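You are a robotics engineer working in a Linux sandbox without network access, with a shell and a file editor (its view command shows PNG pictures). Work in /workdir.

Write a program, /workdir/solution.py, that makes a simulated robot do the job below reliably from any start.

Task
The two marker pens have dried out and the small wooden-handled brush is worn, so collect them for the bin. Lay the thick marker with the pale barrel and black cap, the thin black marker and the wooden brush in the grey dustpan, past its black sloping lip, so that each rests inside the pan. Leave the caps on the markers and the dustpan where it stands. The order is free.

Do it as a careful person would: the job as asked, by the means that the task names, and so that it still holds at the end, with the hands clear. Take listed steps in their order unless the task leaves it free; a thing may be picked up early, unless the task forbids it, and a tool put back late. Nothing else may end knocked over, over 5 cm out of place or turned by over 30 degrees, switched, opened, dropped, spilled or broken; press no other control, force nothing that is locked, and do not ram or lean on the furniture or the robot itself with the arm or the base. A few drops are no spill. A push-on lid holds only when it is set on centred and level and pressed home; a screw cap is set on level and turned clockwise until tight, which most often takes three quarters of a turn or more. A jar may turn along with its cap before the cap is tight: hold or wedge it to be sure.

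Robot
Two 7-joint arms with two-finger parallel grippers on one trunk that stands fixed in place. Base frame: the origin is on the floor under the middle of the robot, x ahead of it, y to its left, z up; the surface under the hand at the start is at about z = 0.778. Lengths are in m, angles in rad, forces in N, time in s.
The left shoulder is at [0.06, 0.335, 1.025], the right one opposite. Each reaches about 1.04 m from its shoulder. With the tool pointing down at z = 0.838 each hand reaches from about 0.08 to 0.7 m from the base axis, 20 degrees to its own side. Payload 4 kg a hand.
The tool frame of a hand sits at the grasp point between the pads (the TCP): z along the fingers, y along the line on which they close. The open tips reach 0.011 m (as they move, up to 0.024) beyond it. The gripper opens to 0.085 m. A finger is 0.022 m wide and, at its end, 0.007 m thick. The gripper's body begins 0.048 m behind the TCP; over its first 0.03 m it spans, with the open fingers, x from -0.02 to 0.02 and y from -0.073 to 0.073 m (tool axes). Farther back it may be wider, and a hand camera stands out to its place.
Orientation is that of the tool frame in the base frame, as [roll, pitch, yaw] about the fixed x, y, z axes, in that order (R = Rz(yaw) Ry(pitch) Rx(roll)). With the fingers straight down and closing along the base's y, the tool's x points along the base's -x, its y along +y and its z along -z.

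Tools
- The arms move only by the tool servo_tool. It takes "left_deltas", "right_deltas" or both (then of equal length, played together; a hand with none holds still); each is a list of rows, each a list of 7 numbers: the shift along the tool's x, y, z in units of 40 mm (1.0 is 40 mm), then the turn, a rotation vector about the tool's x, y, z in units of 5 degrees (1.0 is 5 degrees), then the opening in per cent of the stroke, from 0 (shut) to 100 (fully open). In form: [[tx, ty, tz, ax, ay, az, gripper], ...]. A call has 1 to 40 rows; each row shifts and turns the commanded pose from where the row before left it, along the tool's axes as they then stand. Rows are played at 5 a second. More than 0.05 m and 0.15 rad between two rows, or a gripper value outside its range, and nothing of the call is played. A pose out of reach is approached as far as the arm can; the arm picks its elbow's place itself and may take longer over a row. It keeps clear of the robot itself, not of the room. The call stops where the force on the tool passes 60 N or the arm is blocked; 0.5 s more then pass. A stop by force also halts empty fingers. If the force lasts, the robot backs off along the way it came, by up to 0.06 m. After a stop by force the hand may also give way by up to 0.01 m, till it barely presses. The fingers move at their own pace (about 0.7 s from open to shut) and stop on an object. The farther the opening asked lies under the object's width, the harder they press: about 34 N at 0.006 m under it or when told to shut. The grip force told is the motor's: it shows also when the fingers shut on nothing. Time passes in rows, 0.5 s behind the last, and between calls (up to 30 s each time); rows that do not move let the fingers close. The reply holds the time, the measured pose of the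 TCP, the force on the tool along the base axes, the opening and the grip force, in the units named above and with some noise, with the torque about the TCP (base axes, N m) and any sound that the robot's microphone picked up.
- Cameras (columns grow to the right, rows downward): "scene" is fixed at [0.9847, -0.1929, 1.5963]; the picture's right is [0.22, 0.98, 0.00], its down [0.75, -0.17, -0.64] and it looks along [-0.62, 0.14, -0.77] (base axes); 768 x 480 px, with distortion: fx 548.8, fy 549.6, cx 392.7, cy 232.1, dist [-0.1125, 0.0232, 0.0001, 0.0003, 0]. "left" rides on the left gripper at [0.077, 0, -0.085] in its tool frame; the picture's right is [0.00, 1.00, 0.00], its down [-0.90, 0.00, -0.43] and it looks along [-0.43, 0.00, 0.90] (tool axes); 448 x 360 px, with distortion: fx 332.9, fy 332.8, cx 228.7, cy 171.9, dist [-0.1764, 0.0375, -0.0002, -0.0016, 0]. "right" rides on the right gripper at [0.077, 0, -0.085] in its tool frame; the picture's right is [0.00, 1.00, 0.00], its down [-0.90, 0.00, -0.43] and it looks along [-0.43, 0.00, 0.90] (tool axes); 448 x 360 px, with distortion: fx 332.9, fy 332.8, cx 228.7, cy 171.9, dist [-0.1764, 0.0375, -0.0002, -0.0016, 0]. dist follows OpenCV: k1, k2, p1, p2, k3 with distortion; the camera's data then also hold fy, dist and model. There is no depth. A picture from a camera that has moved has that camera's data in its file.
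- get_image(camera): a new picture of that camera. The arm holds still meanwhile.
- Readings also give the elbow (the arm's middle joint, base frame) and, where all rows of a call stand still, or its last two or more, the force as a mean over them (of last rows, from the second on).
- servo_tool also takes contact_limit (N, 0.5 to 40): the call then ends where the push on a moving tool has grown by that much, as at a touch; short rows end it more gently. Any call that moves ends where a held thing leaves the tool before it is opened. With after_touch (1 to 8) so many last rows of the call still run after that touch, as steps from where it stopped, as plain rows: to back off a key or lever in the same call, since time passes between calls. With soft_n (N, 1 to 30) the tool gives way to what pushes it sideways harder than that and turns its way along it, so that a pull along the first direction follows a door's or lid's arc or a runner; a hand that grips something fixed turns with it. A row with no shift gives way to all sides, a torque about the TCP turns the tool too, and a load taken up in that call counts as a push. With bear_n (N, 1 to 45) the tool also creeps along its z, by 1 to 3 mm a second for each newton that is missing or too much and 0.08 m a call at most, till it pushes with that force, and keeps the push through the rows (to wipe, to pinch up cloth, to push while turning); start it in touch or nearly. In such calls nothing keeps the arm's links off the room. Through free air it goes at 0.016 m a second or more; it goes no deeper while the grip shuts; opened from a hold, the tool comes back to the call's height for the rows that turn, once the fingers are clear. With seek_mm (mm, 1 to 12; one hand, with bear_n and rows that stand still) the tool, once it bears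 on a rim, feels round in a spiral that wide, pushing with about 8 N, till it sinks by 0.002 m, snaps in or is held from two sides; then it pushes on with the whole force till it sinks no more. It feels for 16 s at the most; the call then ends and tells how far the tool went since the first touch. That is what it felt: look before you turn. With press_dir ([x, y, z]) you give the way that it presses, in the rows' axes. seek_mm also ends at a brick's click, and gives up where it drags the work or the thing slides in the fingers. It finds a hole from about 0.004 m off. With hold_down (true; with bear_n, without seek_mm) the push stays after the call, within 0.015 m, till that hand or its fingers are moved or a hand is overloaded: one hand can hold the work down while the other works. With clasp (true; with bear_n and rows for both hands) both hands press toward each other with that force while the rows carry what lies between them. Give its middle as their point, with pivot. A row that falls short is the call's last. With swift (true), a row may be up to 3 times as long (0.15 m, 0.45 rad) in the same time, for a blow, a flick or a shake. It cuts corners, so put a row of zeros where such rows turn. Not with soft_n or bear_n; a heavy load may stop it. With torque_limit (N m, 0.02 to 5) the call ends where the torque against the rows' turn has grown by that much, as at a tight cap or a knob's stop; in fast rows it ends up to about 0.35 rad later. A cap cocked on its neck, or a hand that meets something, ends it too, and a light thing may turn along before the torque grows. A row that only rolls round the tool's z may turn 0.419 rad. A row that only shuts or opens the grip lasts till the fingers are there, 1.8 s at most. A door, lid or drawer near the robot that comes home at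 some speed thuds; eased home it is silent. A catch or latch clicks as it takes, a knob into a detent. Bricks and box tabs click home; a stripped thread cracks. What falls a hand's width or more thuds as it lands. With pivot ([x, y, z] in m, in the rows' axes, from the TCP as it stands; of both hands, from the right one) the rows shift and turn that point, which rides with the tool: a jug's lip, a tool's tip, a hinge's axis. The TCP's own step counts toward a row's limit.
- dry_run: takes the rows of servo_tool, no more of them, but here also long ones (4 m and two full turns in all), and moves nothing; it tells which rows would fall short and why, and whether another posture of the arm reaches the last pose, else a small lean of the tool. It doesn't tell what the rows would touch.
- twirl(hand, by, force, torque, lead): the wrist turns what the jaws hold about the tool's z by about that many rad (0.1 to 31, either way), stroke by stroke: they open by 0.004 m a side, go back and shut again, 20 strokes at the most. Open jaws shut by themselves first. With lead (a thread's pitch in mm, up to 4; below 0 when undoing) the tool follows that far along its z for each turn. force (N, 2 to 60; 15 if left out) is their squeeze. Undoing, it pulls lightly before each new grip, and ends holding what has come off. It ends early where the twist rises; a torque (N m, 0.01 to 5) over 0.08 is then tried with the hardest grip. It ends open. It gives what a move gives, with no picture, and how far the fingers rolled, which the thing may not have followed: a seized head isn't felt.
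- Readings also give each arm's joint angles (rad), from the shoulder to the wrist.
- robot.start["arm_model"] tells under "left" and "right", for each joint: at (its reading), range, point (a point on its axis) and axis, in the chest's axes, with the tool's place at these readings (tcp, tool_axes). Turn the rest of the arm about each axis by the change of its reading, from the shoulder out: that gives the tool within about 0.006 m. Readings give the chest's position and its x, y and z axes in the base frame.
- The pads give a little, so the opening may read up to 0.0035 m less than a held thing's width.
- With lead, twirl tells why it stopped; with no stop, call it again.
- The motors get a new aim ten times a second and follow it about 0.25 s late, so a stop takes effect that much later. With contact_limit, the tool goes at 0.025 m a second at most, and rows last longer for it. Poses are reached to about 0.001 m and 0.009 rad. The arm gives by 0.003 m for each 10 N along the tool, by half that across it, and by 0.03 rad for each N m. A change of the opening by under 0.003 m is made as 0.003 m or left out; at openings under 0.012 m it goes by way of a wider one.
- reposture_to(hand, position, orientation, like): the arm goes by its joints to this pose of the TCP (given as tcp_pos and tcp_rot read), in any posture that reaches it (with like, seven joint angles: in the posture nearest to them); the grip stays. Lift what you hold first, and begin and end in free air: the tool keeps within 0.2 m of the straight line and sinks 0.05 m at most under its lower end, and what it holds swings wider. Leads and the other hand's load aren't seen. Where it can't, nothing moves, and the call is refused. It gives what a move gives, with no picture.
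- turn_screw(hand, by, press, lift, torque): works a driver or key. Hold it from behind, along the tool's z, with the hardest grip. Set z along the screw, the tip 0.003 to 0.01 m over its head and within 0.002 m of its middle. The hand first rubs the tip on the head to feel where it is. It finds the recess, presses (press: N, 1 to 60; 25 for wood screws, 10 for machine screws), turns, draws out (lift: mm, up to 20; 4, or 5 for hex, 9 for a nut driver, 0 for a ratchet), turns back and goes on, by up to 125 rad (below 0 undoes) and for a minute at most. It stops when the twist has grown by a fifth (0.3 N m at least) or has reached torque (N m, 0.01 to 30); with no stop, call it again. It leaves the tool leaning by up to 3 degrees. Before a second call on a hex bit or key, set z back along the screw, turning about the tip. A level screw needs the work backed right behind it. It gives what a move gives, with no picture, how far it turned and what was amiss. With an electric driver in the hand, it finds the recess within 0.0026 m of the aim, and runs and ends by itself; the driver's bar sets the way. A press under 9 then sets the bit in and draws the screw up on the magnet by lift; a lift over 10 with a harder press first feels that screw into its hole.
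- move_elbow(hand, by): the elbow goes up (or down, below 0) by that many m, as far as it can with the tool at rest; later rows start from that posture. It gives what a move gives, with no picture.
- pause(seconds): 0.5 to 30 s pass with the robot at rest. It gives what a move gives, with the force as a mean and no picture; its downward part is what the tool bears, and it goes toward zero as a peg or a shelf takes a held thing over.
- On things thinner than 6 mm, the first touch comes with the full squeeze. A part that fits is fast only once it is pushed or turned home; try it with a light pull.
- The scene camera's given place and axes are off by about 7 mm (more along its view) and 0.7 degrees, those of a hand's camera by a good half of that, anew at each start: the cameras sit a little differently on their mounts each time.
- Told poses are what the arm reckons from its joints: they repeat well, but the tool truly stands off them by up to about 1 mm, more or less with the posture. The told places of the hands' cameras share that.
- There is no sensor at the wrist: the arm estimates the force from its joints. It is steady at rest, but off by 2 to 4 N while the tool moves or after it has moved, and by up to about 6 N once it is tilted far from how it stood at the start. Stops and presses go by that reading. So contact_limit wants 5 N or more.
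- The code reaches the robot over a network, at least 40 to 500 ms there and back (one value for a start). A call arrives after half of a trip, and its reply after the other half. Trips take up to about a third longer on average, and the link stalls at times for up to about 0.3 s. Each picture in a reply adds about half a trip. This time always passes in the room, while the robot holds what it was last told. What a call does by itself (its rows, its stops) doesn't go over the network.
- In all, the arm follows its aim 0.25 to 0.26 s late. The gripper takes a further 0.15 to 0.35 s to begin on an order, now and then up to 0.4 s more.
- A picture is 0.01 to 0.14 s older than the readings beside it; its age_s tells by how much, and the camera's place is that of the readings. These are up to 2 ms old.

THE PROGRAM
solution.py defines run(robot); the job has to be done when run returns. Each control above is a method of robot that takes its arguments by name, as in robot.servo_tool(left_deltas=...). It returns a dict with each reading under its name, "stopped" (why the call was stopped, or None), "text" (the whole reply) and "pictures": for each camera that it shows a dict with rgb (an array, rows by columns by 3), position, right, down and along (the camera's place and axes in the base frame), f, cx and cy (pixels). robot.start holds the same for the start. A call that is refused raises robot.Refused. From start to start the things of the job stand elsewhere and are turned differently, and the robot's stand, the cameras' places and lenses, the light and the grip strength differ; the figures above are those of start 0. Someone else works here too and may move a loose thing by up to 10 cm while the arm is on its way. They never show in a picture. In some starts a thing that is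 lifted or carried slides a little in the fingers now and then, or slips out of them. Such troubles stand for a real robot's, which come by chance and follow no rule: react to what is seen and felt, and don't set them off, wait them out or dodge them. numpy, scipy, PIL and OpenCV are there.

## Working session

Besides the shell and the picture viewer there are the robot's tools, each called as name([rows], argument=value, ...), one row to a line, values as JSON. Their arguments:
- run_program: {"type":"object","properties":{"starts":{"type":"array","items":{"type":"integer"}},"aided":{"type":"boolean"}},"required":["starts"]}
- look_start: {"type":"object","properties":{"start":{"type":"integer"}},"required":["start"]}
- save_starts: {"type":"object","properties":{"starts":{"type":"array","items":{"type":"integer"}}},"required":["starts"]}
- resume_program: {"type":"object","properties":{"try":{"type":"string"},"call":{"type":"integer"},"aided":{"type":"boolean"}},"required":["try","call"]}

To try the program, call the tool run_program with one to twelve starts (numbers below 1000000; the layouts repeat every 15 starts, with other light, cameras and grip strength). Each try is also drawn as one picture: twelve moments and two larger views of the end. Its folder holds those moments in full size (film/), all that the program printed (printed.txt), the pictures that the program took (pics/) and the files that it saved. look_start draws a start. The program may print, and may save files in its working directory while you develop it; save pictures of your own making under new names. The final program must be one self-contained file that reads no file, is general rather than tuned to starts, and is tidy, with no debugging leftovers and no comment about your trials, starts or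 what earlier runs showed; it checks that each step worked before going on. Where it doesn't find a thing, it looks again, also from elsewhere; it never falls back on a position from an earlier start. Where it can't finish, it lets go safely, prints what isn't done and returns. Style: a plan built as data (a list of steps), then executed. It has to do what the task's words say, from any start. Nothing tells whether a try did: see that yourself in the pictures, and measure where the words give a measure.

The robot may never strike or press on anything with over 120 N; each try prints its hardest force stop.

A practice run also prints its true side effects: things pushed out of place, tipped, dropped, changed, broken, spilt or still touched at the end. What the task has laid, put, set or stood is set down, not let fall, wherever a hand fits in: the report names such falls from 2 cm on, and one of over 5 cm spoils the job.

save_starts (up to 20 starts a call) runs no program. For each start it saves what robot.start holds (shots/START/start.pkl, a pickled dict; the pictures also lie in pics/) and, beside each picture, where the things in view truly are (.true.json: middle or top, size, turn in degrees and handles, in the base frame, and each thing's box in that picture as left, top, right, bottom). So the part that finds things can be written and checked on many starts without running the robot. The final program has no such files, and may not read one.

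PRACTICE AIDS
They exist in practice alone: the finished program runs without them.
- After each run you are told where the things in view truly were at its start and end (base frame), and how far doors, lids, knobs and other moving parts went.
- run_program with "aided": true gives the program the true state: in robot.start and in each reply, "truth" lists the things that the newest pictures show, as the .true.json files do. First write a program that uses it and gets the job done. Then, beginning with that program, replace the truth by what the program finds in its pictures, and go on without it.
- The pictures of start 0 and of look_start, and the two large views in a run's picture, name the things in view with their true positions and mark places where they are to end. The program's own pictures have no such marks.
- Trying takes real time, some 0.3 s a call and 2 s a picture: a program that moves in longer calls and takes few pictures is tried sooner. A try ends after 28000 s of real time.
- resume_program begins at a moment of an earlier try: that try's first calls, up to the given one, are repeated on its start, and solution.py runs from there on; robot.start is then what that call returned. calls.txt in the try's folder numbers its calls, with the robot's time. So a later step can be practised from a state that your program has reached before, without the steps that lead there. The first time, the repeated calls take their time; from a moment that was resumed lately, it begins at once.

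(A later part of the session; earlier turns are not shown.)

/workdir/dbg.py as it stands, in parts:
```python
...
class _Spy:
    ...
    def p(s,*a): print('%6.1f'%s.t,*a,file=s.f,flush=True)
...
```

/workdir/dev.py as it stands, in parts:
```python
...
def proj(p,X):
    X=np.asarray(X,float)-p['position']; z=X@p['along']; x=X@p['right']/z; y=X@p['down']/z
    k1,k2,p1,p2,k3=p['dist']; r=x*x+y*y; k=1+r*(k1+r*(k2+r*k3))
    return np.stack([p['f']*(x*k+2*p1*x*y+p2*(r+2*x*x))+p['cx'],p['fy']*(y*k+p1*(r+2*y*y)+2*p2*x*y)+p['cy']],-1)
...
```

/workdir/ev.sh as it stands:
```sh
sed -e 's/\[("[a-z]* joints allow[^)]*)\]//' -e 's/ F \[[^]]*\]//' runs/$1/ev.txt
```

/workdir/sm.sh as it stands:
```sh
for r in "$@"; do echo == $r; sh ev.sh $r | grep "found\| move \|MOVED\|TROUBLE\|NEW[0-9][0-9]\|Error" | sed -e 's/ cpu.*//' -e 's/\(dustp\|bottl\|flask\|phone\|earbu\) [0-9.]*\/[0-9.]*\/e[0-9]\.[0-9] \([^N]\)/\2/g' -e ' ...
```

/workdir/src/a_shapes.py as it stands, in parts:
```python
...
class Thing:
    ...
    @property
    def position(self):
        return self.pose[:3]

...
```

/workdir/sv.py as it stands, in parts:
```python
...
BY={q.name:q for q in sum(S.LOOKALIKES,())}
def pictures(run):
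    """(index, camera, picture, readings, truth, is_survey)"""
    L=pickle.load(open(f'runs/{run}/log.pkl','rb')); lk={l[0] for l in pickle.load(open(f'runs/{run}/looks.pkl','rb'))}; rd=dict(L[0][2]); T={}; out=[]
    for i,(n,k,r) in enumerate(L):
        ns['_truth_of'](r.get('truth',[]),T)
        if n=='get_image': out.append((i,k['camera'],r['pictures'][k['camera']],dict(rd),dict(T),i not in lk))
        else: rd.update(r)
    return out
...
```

```bash
cd /workdir && sh sm.sh 011_start107 011_start109 011_start108 | cut -c1-150 | awk '/==/{n=0} n++<14'; sh ev.sh 011_start105 | awk '/REACH brush/,0' | grep -v "servo\|SURVEY\|FREE\|look scene" | cut -c1-140 | head -70
```

```text
== 011_start107
  20.8   found dustp/e2.7 bottl/e0.8 flask/e0.9 phone/e0.5 earbu/e0.5 brush/e0.8 thin /e2.5 thick/e2.0 table 0.7753 0.778
  42.3   move left places_in_pan along -0.005 w 0.0133 [0. 0. 0.] clear [6.0, 24.0]
  61.5   TROUBLE carry stopped in row 6 (left hand): the held thing left the tool; the commanded pose is now the measured one
 127.1   found dustp/e1.8 bottl/e0.9 flask/e0.2 phone/e0.5 earbu/e0.3 brush/e0.7 thin /e2.7 table 0.7775 0.778
 127.1   TROUBLE reach the thick marker is nowhere to be seen
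 209.7   found dustp/e1.7 bottl/e0.7 flask/e0.4 phone/e0.3 earbu/e0.4 brush/e0.6 thin /e2.9 table 0.7776 0.778
 209.7   TROUBLE reach the thick marker is nowhere to be seen
 293.8   found dustp/e1.6 bottl/e0.6 flask/e0.5 phone/e0.2 earbu/e0.5 brush/e0.7 thin /e2.7 table 0.7776 0.778
 336.7   move left places_in_pan along -0.048 w 0.0088 [  0. -12.  -4.] clear [22.0, 14.0]
 386.9   move left places_in_pan along 0.018 w 0.0314 [180.   0.   0.] clear [16.0, 30.0]
 418.3   TROUBLE reach the thick marker is nowhere to be seen
 491.2   found dustp/e1.5 bottl/e0.6 flask/e0.4 phone/e0.3 earbu/e0.2 brush/e1.3 thin /e1.4 table 0.7779 0.778
 491.2   TROUBLE reach the thick marker is nowhere to be seen
== 011_start109
  17.4   found dustp/e2.5 bottl/e0.4 flask/e0.1 phone/e1.5 earbu/e0.8 brush/e1.8 thin /e2.6 thick/e1.2 table 0.7847 0.785
  39.2   move left places_in_pan along -0.005 w 0.0133 [ 0. -6.  0.] clear [6.0, 24.0]
  93.1   move left places_in_pan along -0.048 w 0.0088 [  0. -12.  -4.] clear [24.0, 14.0]
 121.1    MOVED thick marker [ 0.41  -0.257  0.796  0.105 -0.02 ] [ 0.409 -0.26   0.796 -0.087 -0.02 ]
 121.1   TROUBLE carry stopped in row 10 (left hand): the held thing left the tool; the commanded pose is now the measured one
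 149.5   found dustp/e1.4 bottl/e0.6 flask/e0.5 phone/e1.2 earbu/e0.6 brush/e1.4 thick/e3.1 thin /e3.5 table 0.7851 0.785
 149.5   TROUBLE reach no clear way to take the thin marker
 177.5   found dustp/e1.3 bottl/e0.8 flask/e0.9 phone/e1.1 earbu/e1.4 brush/e1.1 thick/e3.1 thin /e3.6 table 0.7851 0.785
 177.5   TROUBLE reach no clear way to take the thin marker
 206.5   found dustp/e1.0 bottl/e0.9 flask/e0.9 phone/e1.1 earbu/e1.3 brush/e1.0 thick/e2.8 thin /e3.7 table 0.7849 0.785
 234.8   move right places_in_pan along 0.018 w 0.0314 [0. 0. 0.] clear [30.0, 30.0]
 274.8   TROUBLE reach no clear way to take the thin marker
 303.7   found dustp/e1.5 bottl/e0.8 flask/e0.3 phone/e1.0 earbu/e1.3 brush/e2.4 thick/e3.1 thin /e3.9 table 0.7849 0.785
== 011_start108
  13.8   found dustp/e2.3 bottl/e0.7 flask/e0.9 phone/e1.8 earbu/e0.6 brush/e1.0 thin /e2.3 thick/e1.9 table 0.7869 0.788
  34.8   move left places_in_pan along -0.005 w 0.0133 [0. 0. 0.] clear [4.0, 18.000000000000004]
  53.6   TROUBLE carry stopped in row 5 (left hand): the held thing left the tool; the commanded pose is now the measured one
  69.4    MOVED thick marker [ 0.47  -0.084  0.798  0.332  0.041] [ 0.465 -0.07   0.795  0.14  -0.   ]
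  77.2   found dustp/e1.4 bottl/e2.0 flask/e1.1 phone/e1.4 earbu/e0.5 brush/e0.5 thin /e2.2 thick/e1.9 table 0.7876 0.788
 101.0   move left places_in_pan along -0.005 w 0.0133 [0. 0. 0.] clear [30.0, 28.0]
 140.7   move left places_in_pan along -0.048 w 0.0088 [ 0. -6. -8.] clear [22.0, 12.0]
 162.4   TROUBLE carry stopped in row 12 (left hand): the held thing left the tool; the commanded pose is now the measured one
 186.3   found dustp/e2.4 bottl/e0.4 flask/e1.0 phone/e1.2 earbu/e0.5 brush/e0.5 thick/e4.4 thin /e5.0 table 0.7875 0.788
 211.6   move left places_in_pan along 0.0 w 0.0091 [0. 0. 0.] clear [30.0, 30.0]
 211.6   TROUBLE grip the thin marker is not seen where it was
 236.7   found dustp/e2.8 bottl/e0.4 flask/e1.1 phone/e1.3 earbu/e0.4 brush/e0.8 thick/e4.7 thin /e4.7 table 0.7875 0.788
 263.0   move left places_in_pan along 0.0 w 0.0091 [180.   0.   0.] clear [30.0, 30.0]
 121.4 REACH brush call 59
 146.0    look right #68 brush 0.94/0.9/e2.1 cpu 0.1
 146.0   move right places_in_pan along 0.018 w 0.0314 [0. 6. 0.] clear [30.0, 22.0]
 146.0 GRIP brush call 69
 147.7    look right #70 brush 0.94/0.9/e2.4 cpu 0.1
 158.1       held [20. -0. 16.] pitch 0 height 14
 158.1   table (np.float64(0.7874836071852994), 0.0007)
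 158.1 LIFT brush call 75
 160.0       held [20. -0. 15.] pitch 0 height 47
 160.0 CARRY brush call 76
 164.0       held [29. 20. 76.] pitch 8 height 14
 164.0   TROUBLE carry stopped in row 13 (right hand): the held thing left the tool; the commanded pose is now the measured one
 168.8       held [-41.  51. 338.] pitch 0 height 14
 176.8       held [-40.  55. 337.] pitch 0 height 14
 186.3   found dustp/e3.1 bottl/e1.7 flask/e2.3 phone/e1.8 earbu/e1.2 brush/e1.9 thin /e2.7 thick/e3.5 table 0.7868 0.787
 186.3 REACH brush call 89
 214.4    look right #97 brush 1.00/0.9/e2.0 cpu 0.2
 214.4   move right places_in_pan along -0.03 w 0.0169 [ 0. -6.  0.] clear [30.0, 18.000000000000004]
 214.4 GRIP brush call 98
 216.2    look right #99 brush 0.99/0.9/e1.7 cpu 0.1
 226.1       held [-29.  -0.  18.] pitch 0 height 14
 227.4   TROUBLE grip the fingers did not shut on the brush as they should
 250.2   found dustp/e2.9 bottl/e1.8 flask/e2.4 phone/e1.8 earbu/e1.2 brush/e1.5 thick/e4.2 thin /e2.6 table 0.7867 0.787
 250.2 REACH brush call 116
 280.5    look right #125 brush 1.00/1.0/e2.3 cpu 0.2
 280.5   move right places_in_pan along -0.03 w 0.0169 [0. 6. 0.] clear [30.0, 18.000000000000004]
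 280.5 GRIP brush call 126
 282.4    look right #127 brush 0.94/0.9/e1.5 cpu 0.2
 292.5       held [-28.  -0.  12.] pitch 0 height 14
 294.3   TROUBLE grip the fingers did not shut on the brush as they should
 317.3   found dustp/e2.9 bottl/e1.6 flask/e2.3 phone/e1.6 earbu/e1.1 brush/e1.3 thin /e2.6 thick/e4.1 table 0.7867 0.787
 317.3 REACH brush call 144
 346.6    look right #152 brush 1.00/0.9/e2.1 cpu 0.3
 346.6   move right places_in_pan along -0.03 w 0.0169 [0. 0. 0.] clear [30.0, 18.000000000000004]
 346.6 GRIP brush call 153
 348.5    look right #154 brush 0.99/0.9/e2.0 cpu 0.3
 358.6       held [-29.  -0.  13.] pitch 0 height 14
 360.0   TROUBLE grip the fingers did not shut on the brush as they should
 382.8   found dustp/e3.1 bottl/e1.6 flask/e2.3 phone/e1.7 earbu/e0.9 brush/e1.3 thin /e2.8 thick/e3.6 table 0.7866 0.787
 382.8 REACH brush call 171
 413.0    look right #179 brush 1.00/0.9/e2.2 cpu 0.3
 413.0   move right places_in_pan along -0.03 w 0.0169 [0. 0. 0.] clear [30.0, 18.000000000000004]
 413.0 GRIP brush call 180
 415.1    look right #181 brush 0.99/0.9/e2.0 cpu 0.3
 425.3       held [-29.   0.  13.] pitch 0 height 14
 426.6   TROUBLE grip the fingers did not shut on the brush as they should
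 449.3   found dustp/e3.3 bottl/e1.6 flask/e2.0 phone/e1.7 earbu/e0.8 brush/e1.0 thin /e2.9 thick/e4.0 table 0.7864 0.787
 449.3 REACH brush call 198
 474.0    look left #204 brush 0.94/0.9/e2.2 cpu 0.3
 474.0   move left places_in_pan along 0.018 w 0.0314 [ 0.  6. -4.] clear [6.0, 22.0]
 474.0 GRIP brush call 205
 476.1    look left #206 brush 0.94/0.9/e2.0 cpu 0.3
 486.7       held [19.  1. 16.] pitch 0 height 14
 486.7   table (np.float64(0.7868159679130916), 0.0007)
 486.7 LIFT brush call 211
 488.7       held [19.  1. 16.] pitch 0 height 47
 488.7 CARRY brush call 212
 492.7       held [20. -1. 50.] pitch 3 height 15
 492.7   TROUBLE carry stopped in row 12 (left hand): the held thing left the tool; the commanded pose is now the measured one
 499.3       held [ 271. -345.  342.] pitch 0 height 14
 500.5       held [ 273. -345.  340.] pitch 0 height 14
 515.4   found dustp/e3.3 bottl/e1.8 flask/e2.4 phone/e2.0 earbu/e1.3 brush/e2.3 thin /e3.1 thick/e3.7 table 0.7861 0.787
 515.4 INSPECT call 224
 533.2    look right #227 dustp 0.92/1.0/e2.1 thin  1.00/1.0/e1.9 thick 0.99/1.0/e2.4 cpu 0.3
 533.2 END cpu 101
```

View /workdir/runs/011_start109/film.png

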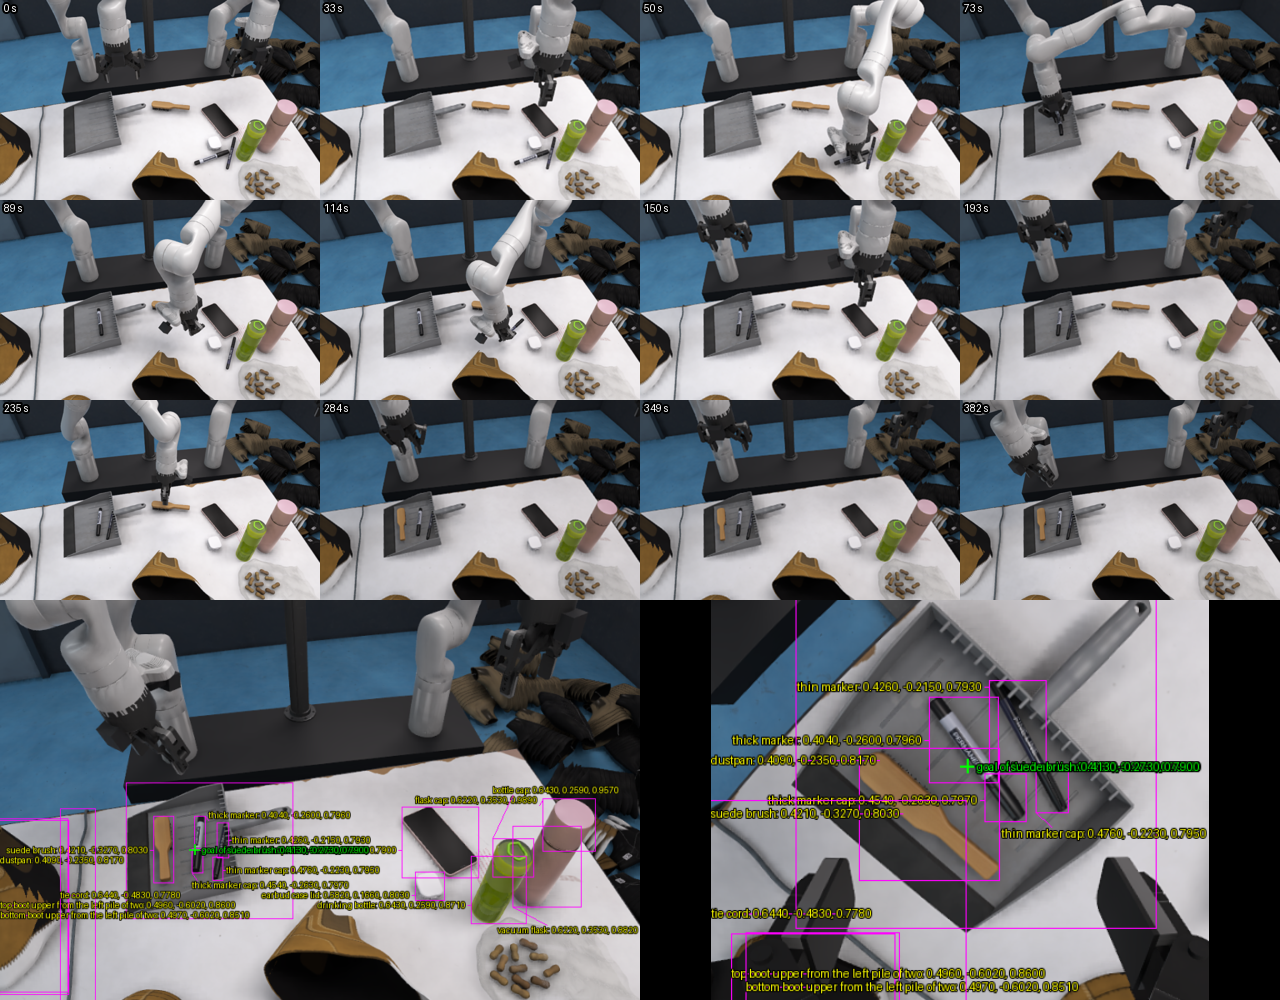

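```bash
cd /workdir && cat > cr.py <<'E'
from sv import *
# RUN:name:idx,idx -> crops round the thing's true place
ims=[]
for a in sys.argv[1:]:
    run,n,ks=a.split(':'); P=pictures(run); n=[q for q in BY if q.startswith(n)][0]
    if ks[0]=='s': sel=[p for p in P if p[5]]; sel=[sel[int(k)] for k in ks[1:].split(',')]
    else: sel=[p for p in P if str(p[0]) in ks.split(',')]
    for i,cam,pic,rd,T,_ in sel:
        c=T[n][:3]; u,v=proj(pic,c); s=np.clip(.11*pic['f']/np.linalg.norm(c-pic['position']),40,200)
        im=cv2.warpAffine(pic['rgb'][:,:,::-1],np.array([[s/125,0,u-s],[0,s/125,v-s]]),(250,250),flags=cv2.INTER_CUBIC|cv2.WARP_INVERSE_MAP); cv2.putText(im,'%s %d %s'%(run[-3:],i,cam),(0,12),0,.45,(0,0,255)); ims.append(im)
while len(ims)%5: ims.append(ims[0]*0)
cv2.imwrite('v/a.png',np.vstack([np.hstack(ims[i:i+5]) for i in range(0,len(ims),5)]))
E
sh ev.sh 011_start108 | awk '$1>200 && $1<215' | cut -c1-200;  sh ev.sh 011_start105 | awk '$1>214 && $1<229' | cut -c1-130; python3 cr.py 011_start107:thick:s6,7,8,9,11 009_start108:thin:s6,7,8,9,11 011_start105:brush:97,99,127
```

```text
 202.9      servo r 23 [0.3613, -0.6201, 1.1503] g 0.0853 0.0 q [-1.2, 0.3, -0.6, 1.2, 0.2, 1.7, 2.0]  
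 205.2      servo l 4 [0.5898, 0.1299, 1.0893] g 0.0212 0.0 q [0.1, 0.8, -0.9, 0.8, 0.6, 1.8, 1.1]  
 208.1      servo l 11 [0.5183, -0.0262, 0.9971] g 0.0212 0.0 q [0.3, 0.9, -0.9, 1.0, 0.7, 1.6, 1.4]  
 208.1    look scene #90 dustp 0.93/0.8/e2.5 bottl 0.74/1.0/e1.6 flask 0.71/1.0/e1.2 phone 1.00/0.7/e1.6 earbu 1.00/1.0/e0.2 brush 1.00/1.0/e0.5 thick 0.91/1.0/e3.8 thin  0.82/1.0/e4.2 cpu 0.2
 211.6      servo l 12 [0.4694, -0.1356, 0.8661] g 0.0212 0.2 q [0.5, 1.1, -0.9, 1.0, 0.8, 1.4, 1.6]  
 211.6    look scene #92 dustp 0.98/0.6/e2.5 bottl 0.74/1.0/e1.5 flask 0.69/1.0/e1.2 phone 1.00/0.7/e1.6 earbu 1.00/1.0/e0.1 brush 1.00/1.0/e0.5 thick 1.00/0.4/e3.5 LOST:thin  cpu 0.6
 211.6    look left #93 thick 0.99/0.5/e3.8 LOST:thin  cpu 0.4
 211.6   move left places_in_pan along 0.0 w 0.0091 [0. 0. 0.] clear [30.0, 30.0]
 211.6 GRIP thin marker call 94
 211.6   TROUBLE grip the thin marker is not seen where it was
 211.6 FREE_HAND call 94
 214.4      servo r 12 [0.4098, -0.1555, 0.8647] g 0.0284 0.1 q [0.0, 0.6, -0.6, 1.8, 0.4, 0.9, -0.5]  
 214.4    look scene #96 dustp 0.87/1.0/e3.4 bottl 0.83/1.0/e5.5 LOST:flask phone 1.00/1.0/e1.8 earbu 0.96/1.0/e0.7 brush 0.85/0.6
 214.4    look right #97 brush 1.00/0.9/e2.0 cpu 0.2
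 214.4   move right places_in_pan along -0.03 w 0.0169 [ 0. -6.  0.] clear [30.0, 18.000000000000004]
 214.4 GRIP brush call 98
 216.2      servo r 3 [0.4086, -0.1551, 0.8519] g 0.0284 0.0 q [0.0, 0.6, -0.6, 1.9, 0.4, 0.9, -0.6]  
 216.2    look right #99 brush 0.99/0.9/e1.7 cpu 0.1
 217.4      servo r 2 [0.4093, -0.1551, 0.849] g 0.0284 0.1 q [0.0, 0.6, -0.6, 1.9, 0.4, 0.9, -0.6]  
 223.4      servo r 32 [0.407, -0.1552, 0.8118] g 0.0284 0.1 q [0.1, 0.7, -0.6, 1.9, 0.4, 0.8, -0.6] stopped in row 27 (right hand
 224.3      servo r 2 [0.4071, -0.1557, 0.8153] g 0.0284 0.1 q [0.1, 0.7, -0.6, 1.9, 0.4, 0.8, -0.6]  
 226.1      servo r 4 [0.4075, -0.1554, 0.8157] g 0.0281 43.3 q [0.1, 0.7, -0.6, 1.9, 0.4, 0.8, -0.6]  
 226.1       held [-29.  -0.  18.] pitch 0 height 14
 227.4      servo r 4 [0.4075, -0.1554, 0.8157] g 0.0293 0.0 q [0.1, 0.7, -0.6, 1.9, 0.4, 0.8, -0.6]  
 227.4   TROUBLE grip the fingers did not shut on the brush as they should
 227.4 FREE_HAND call 105
```

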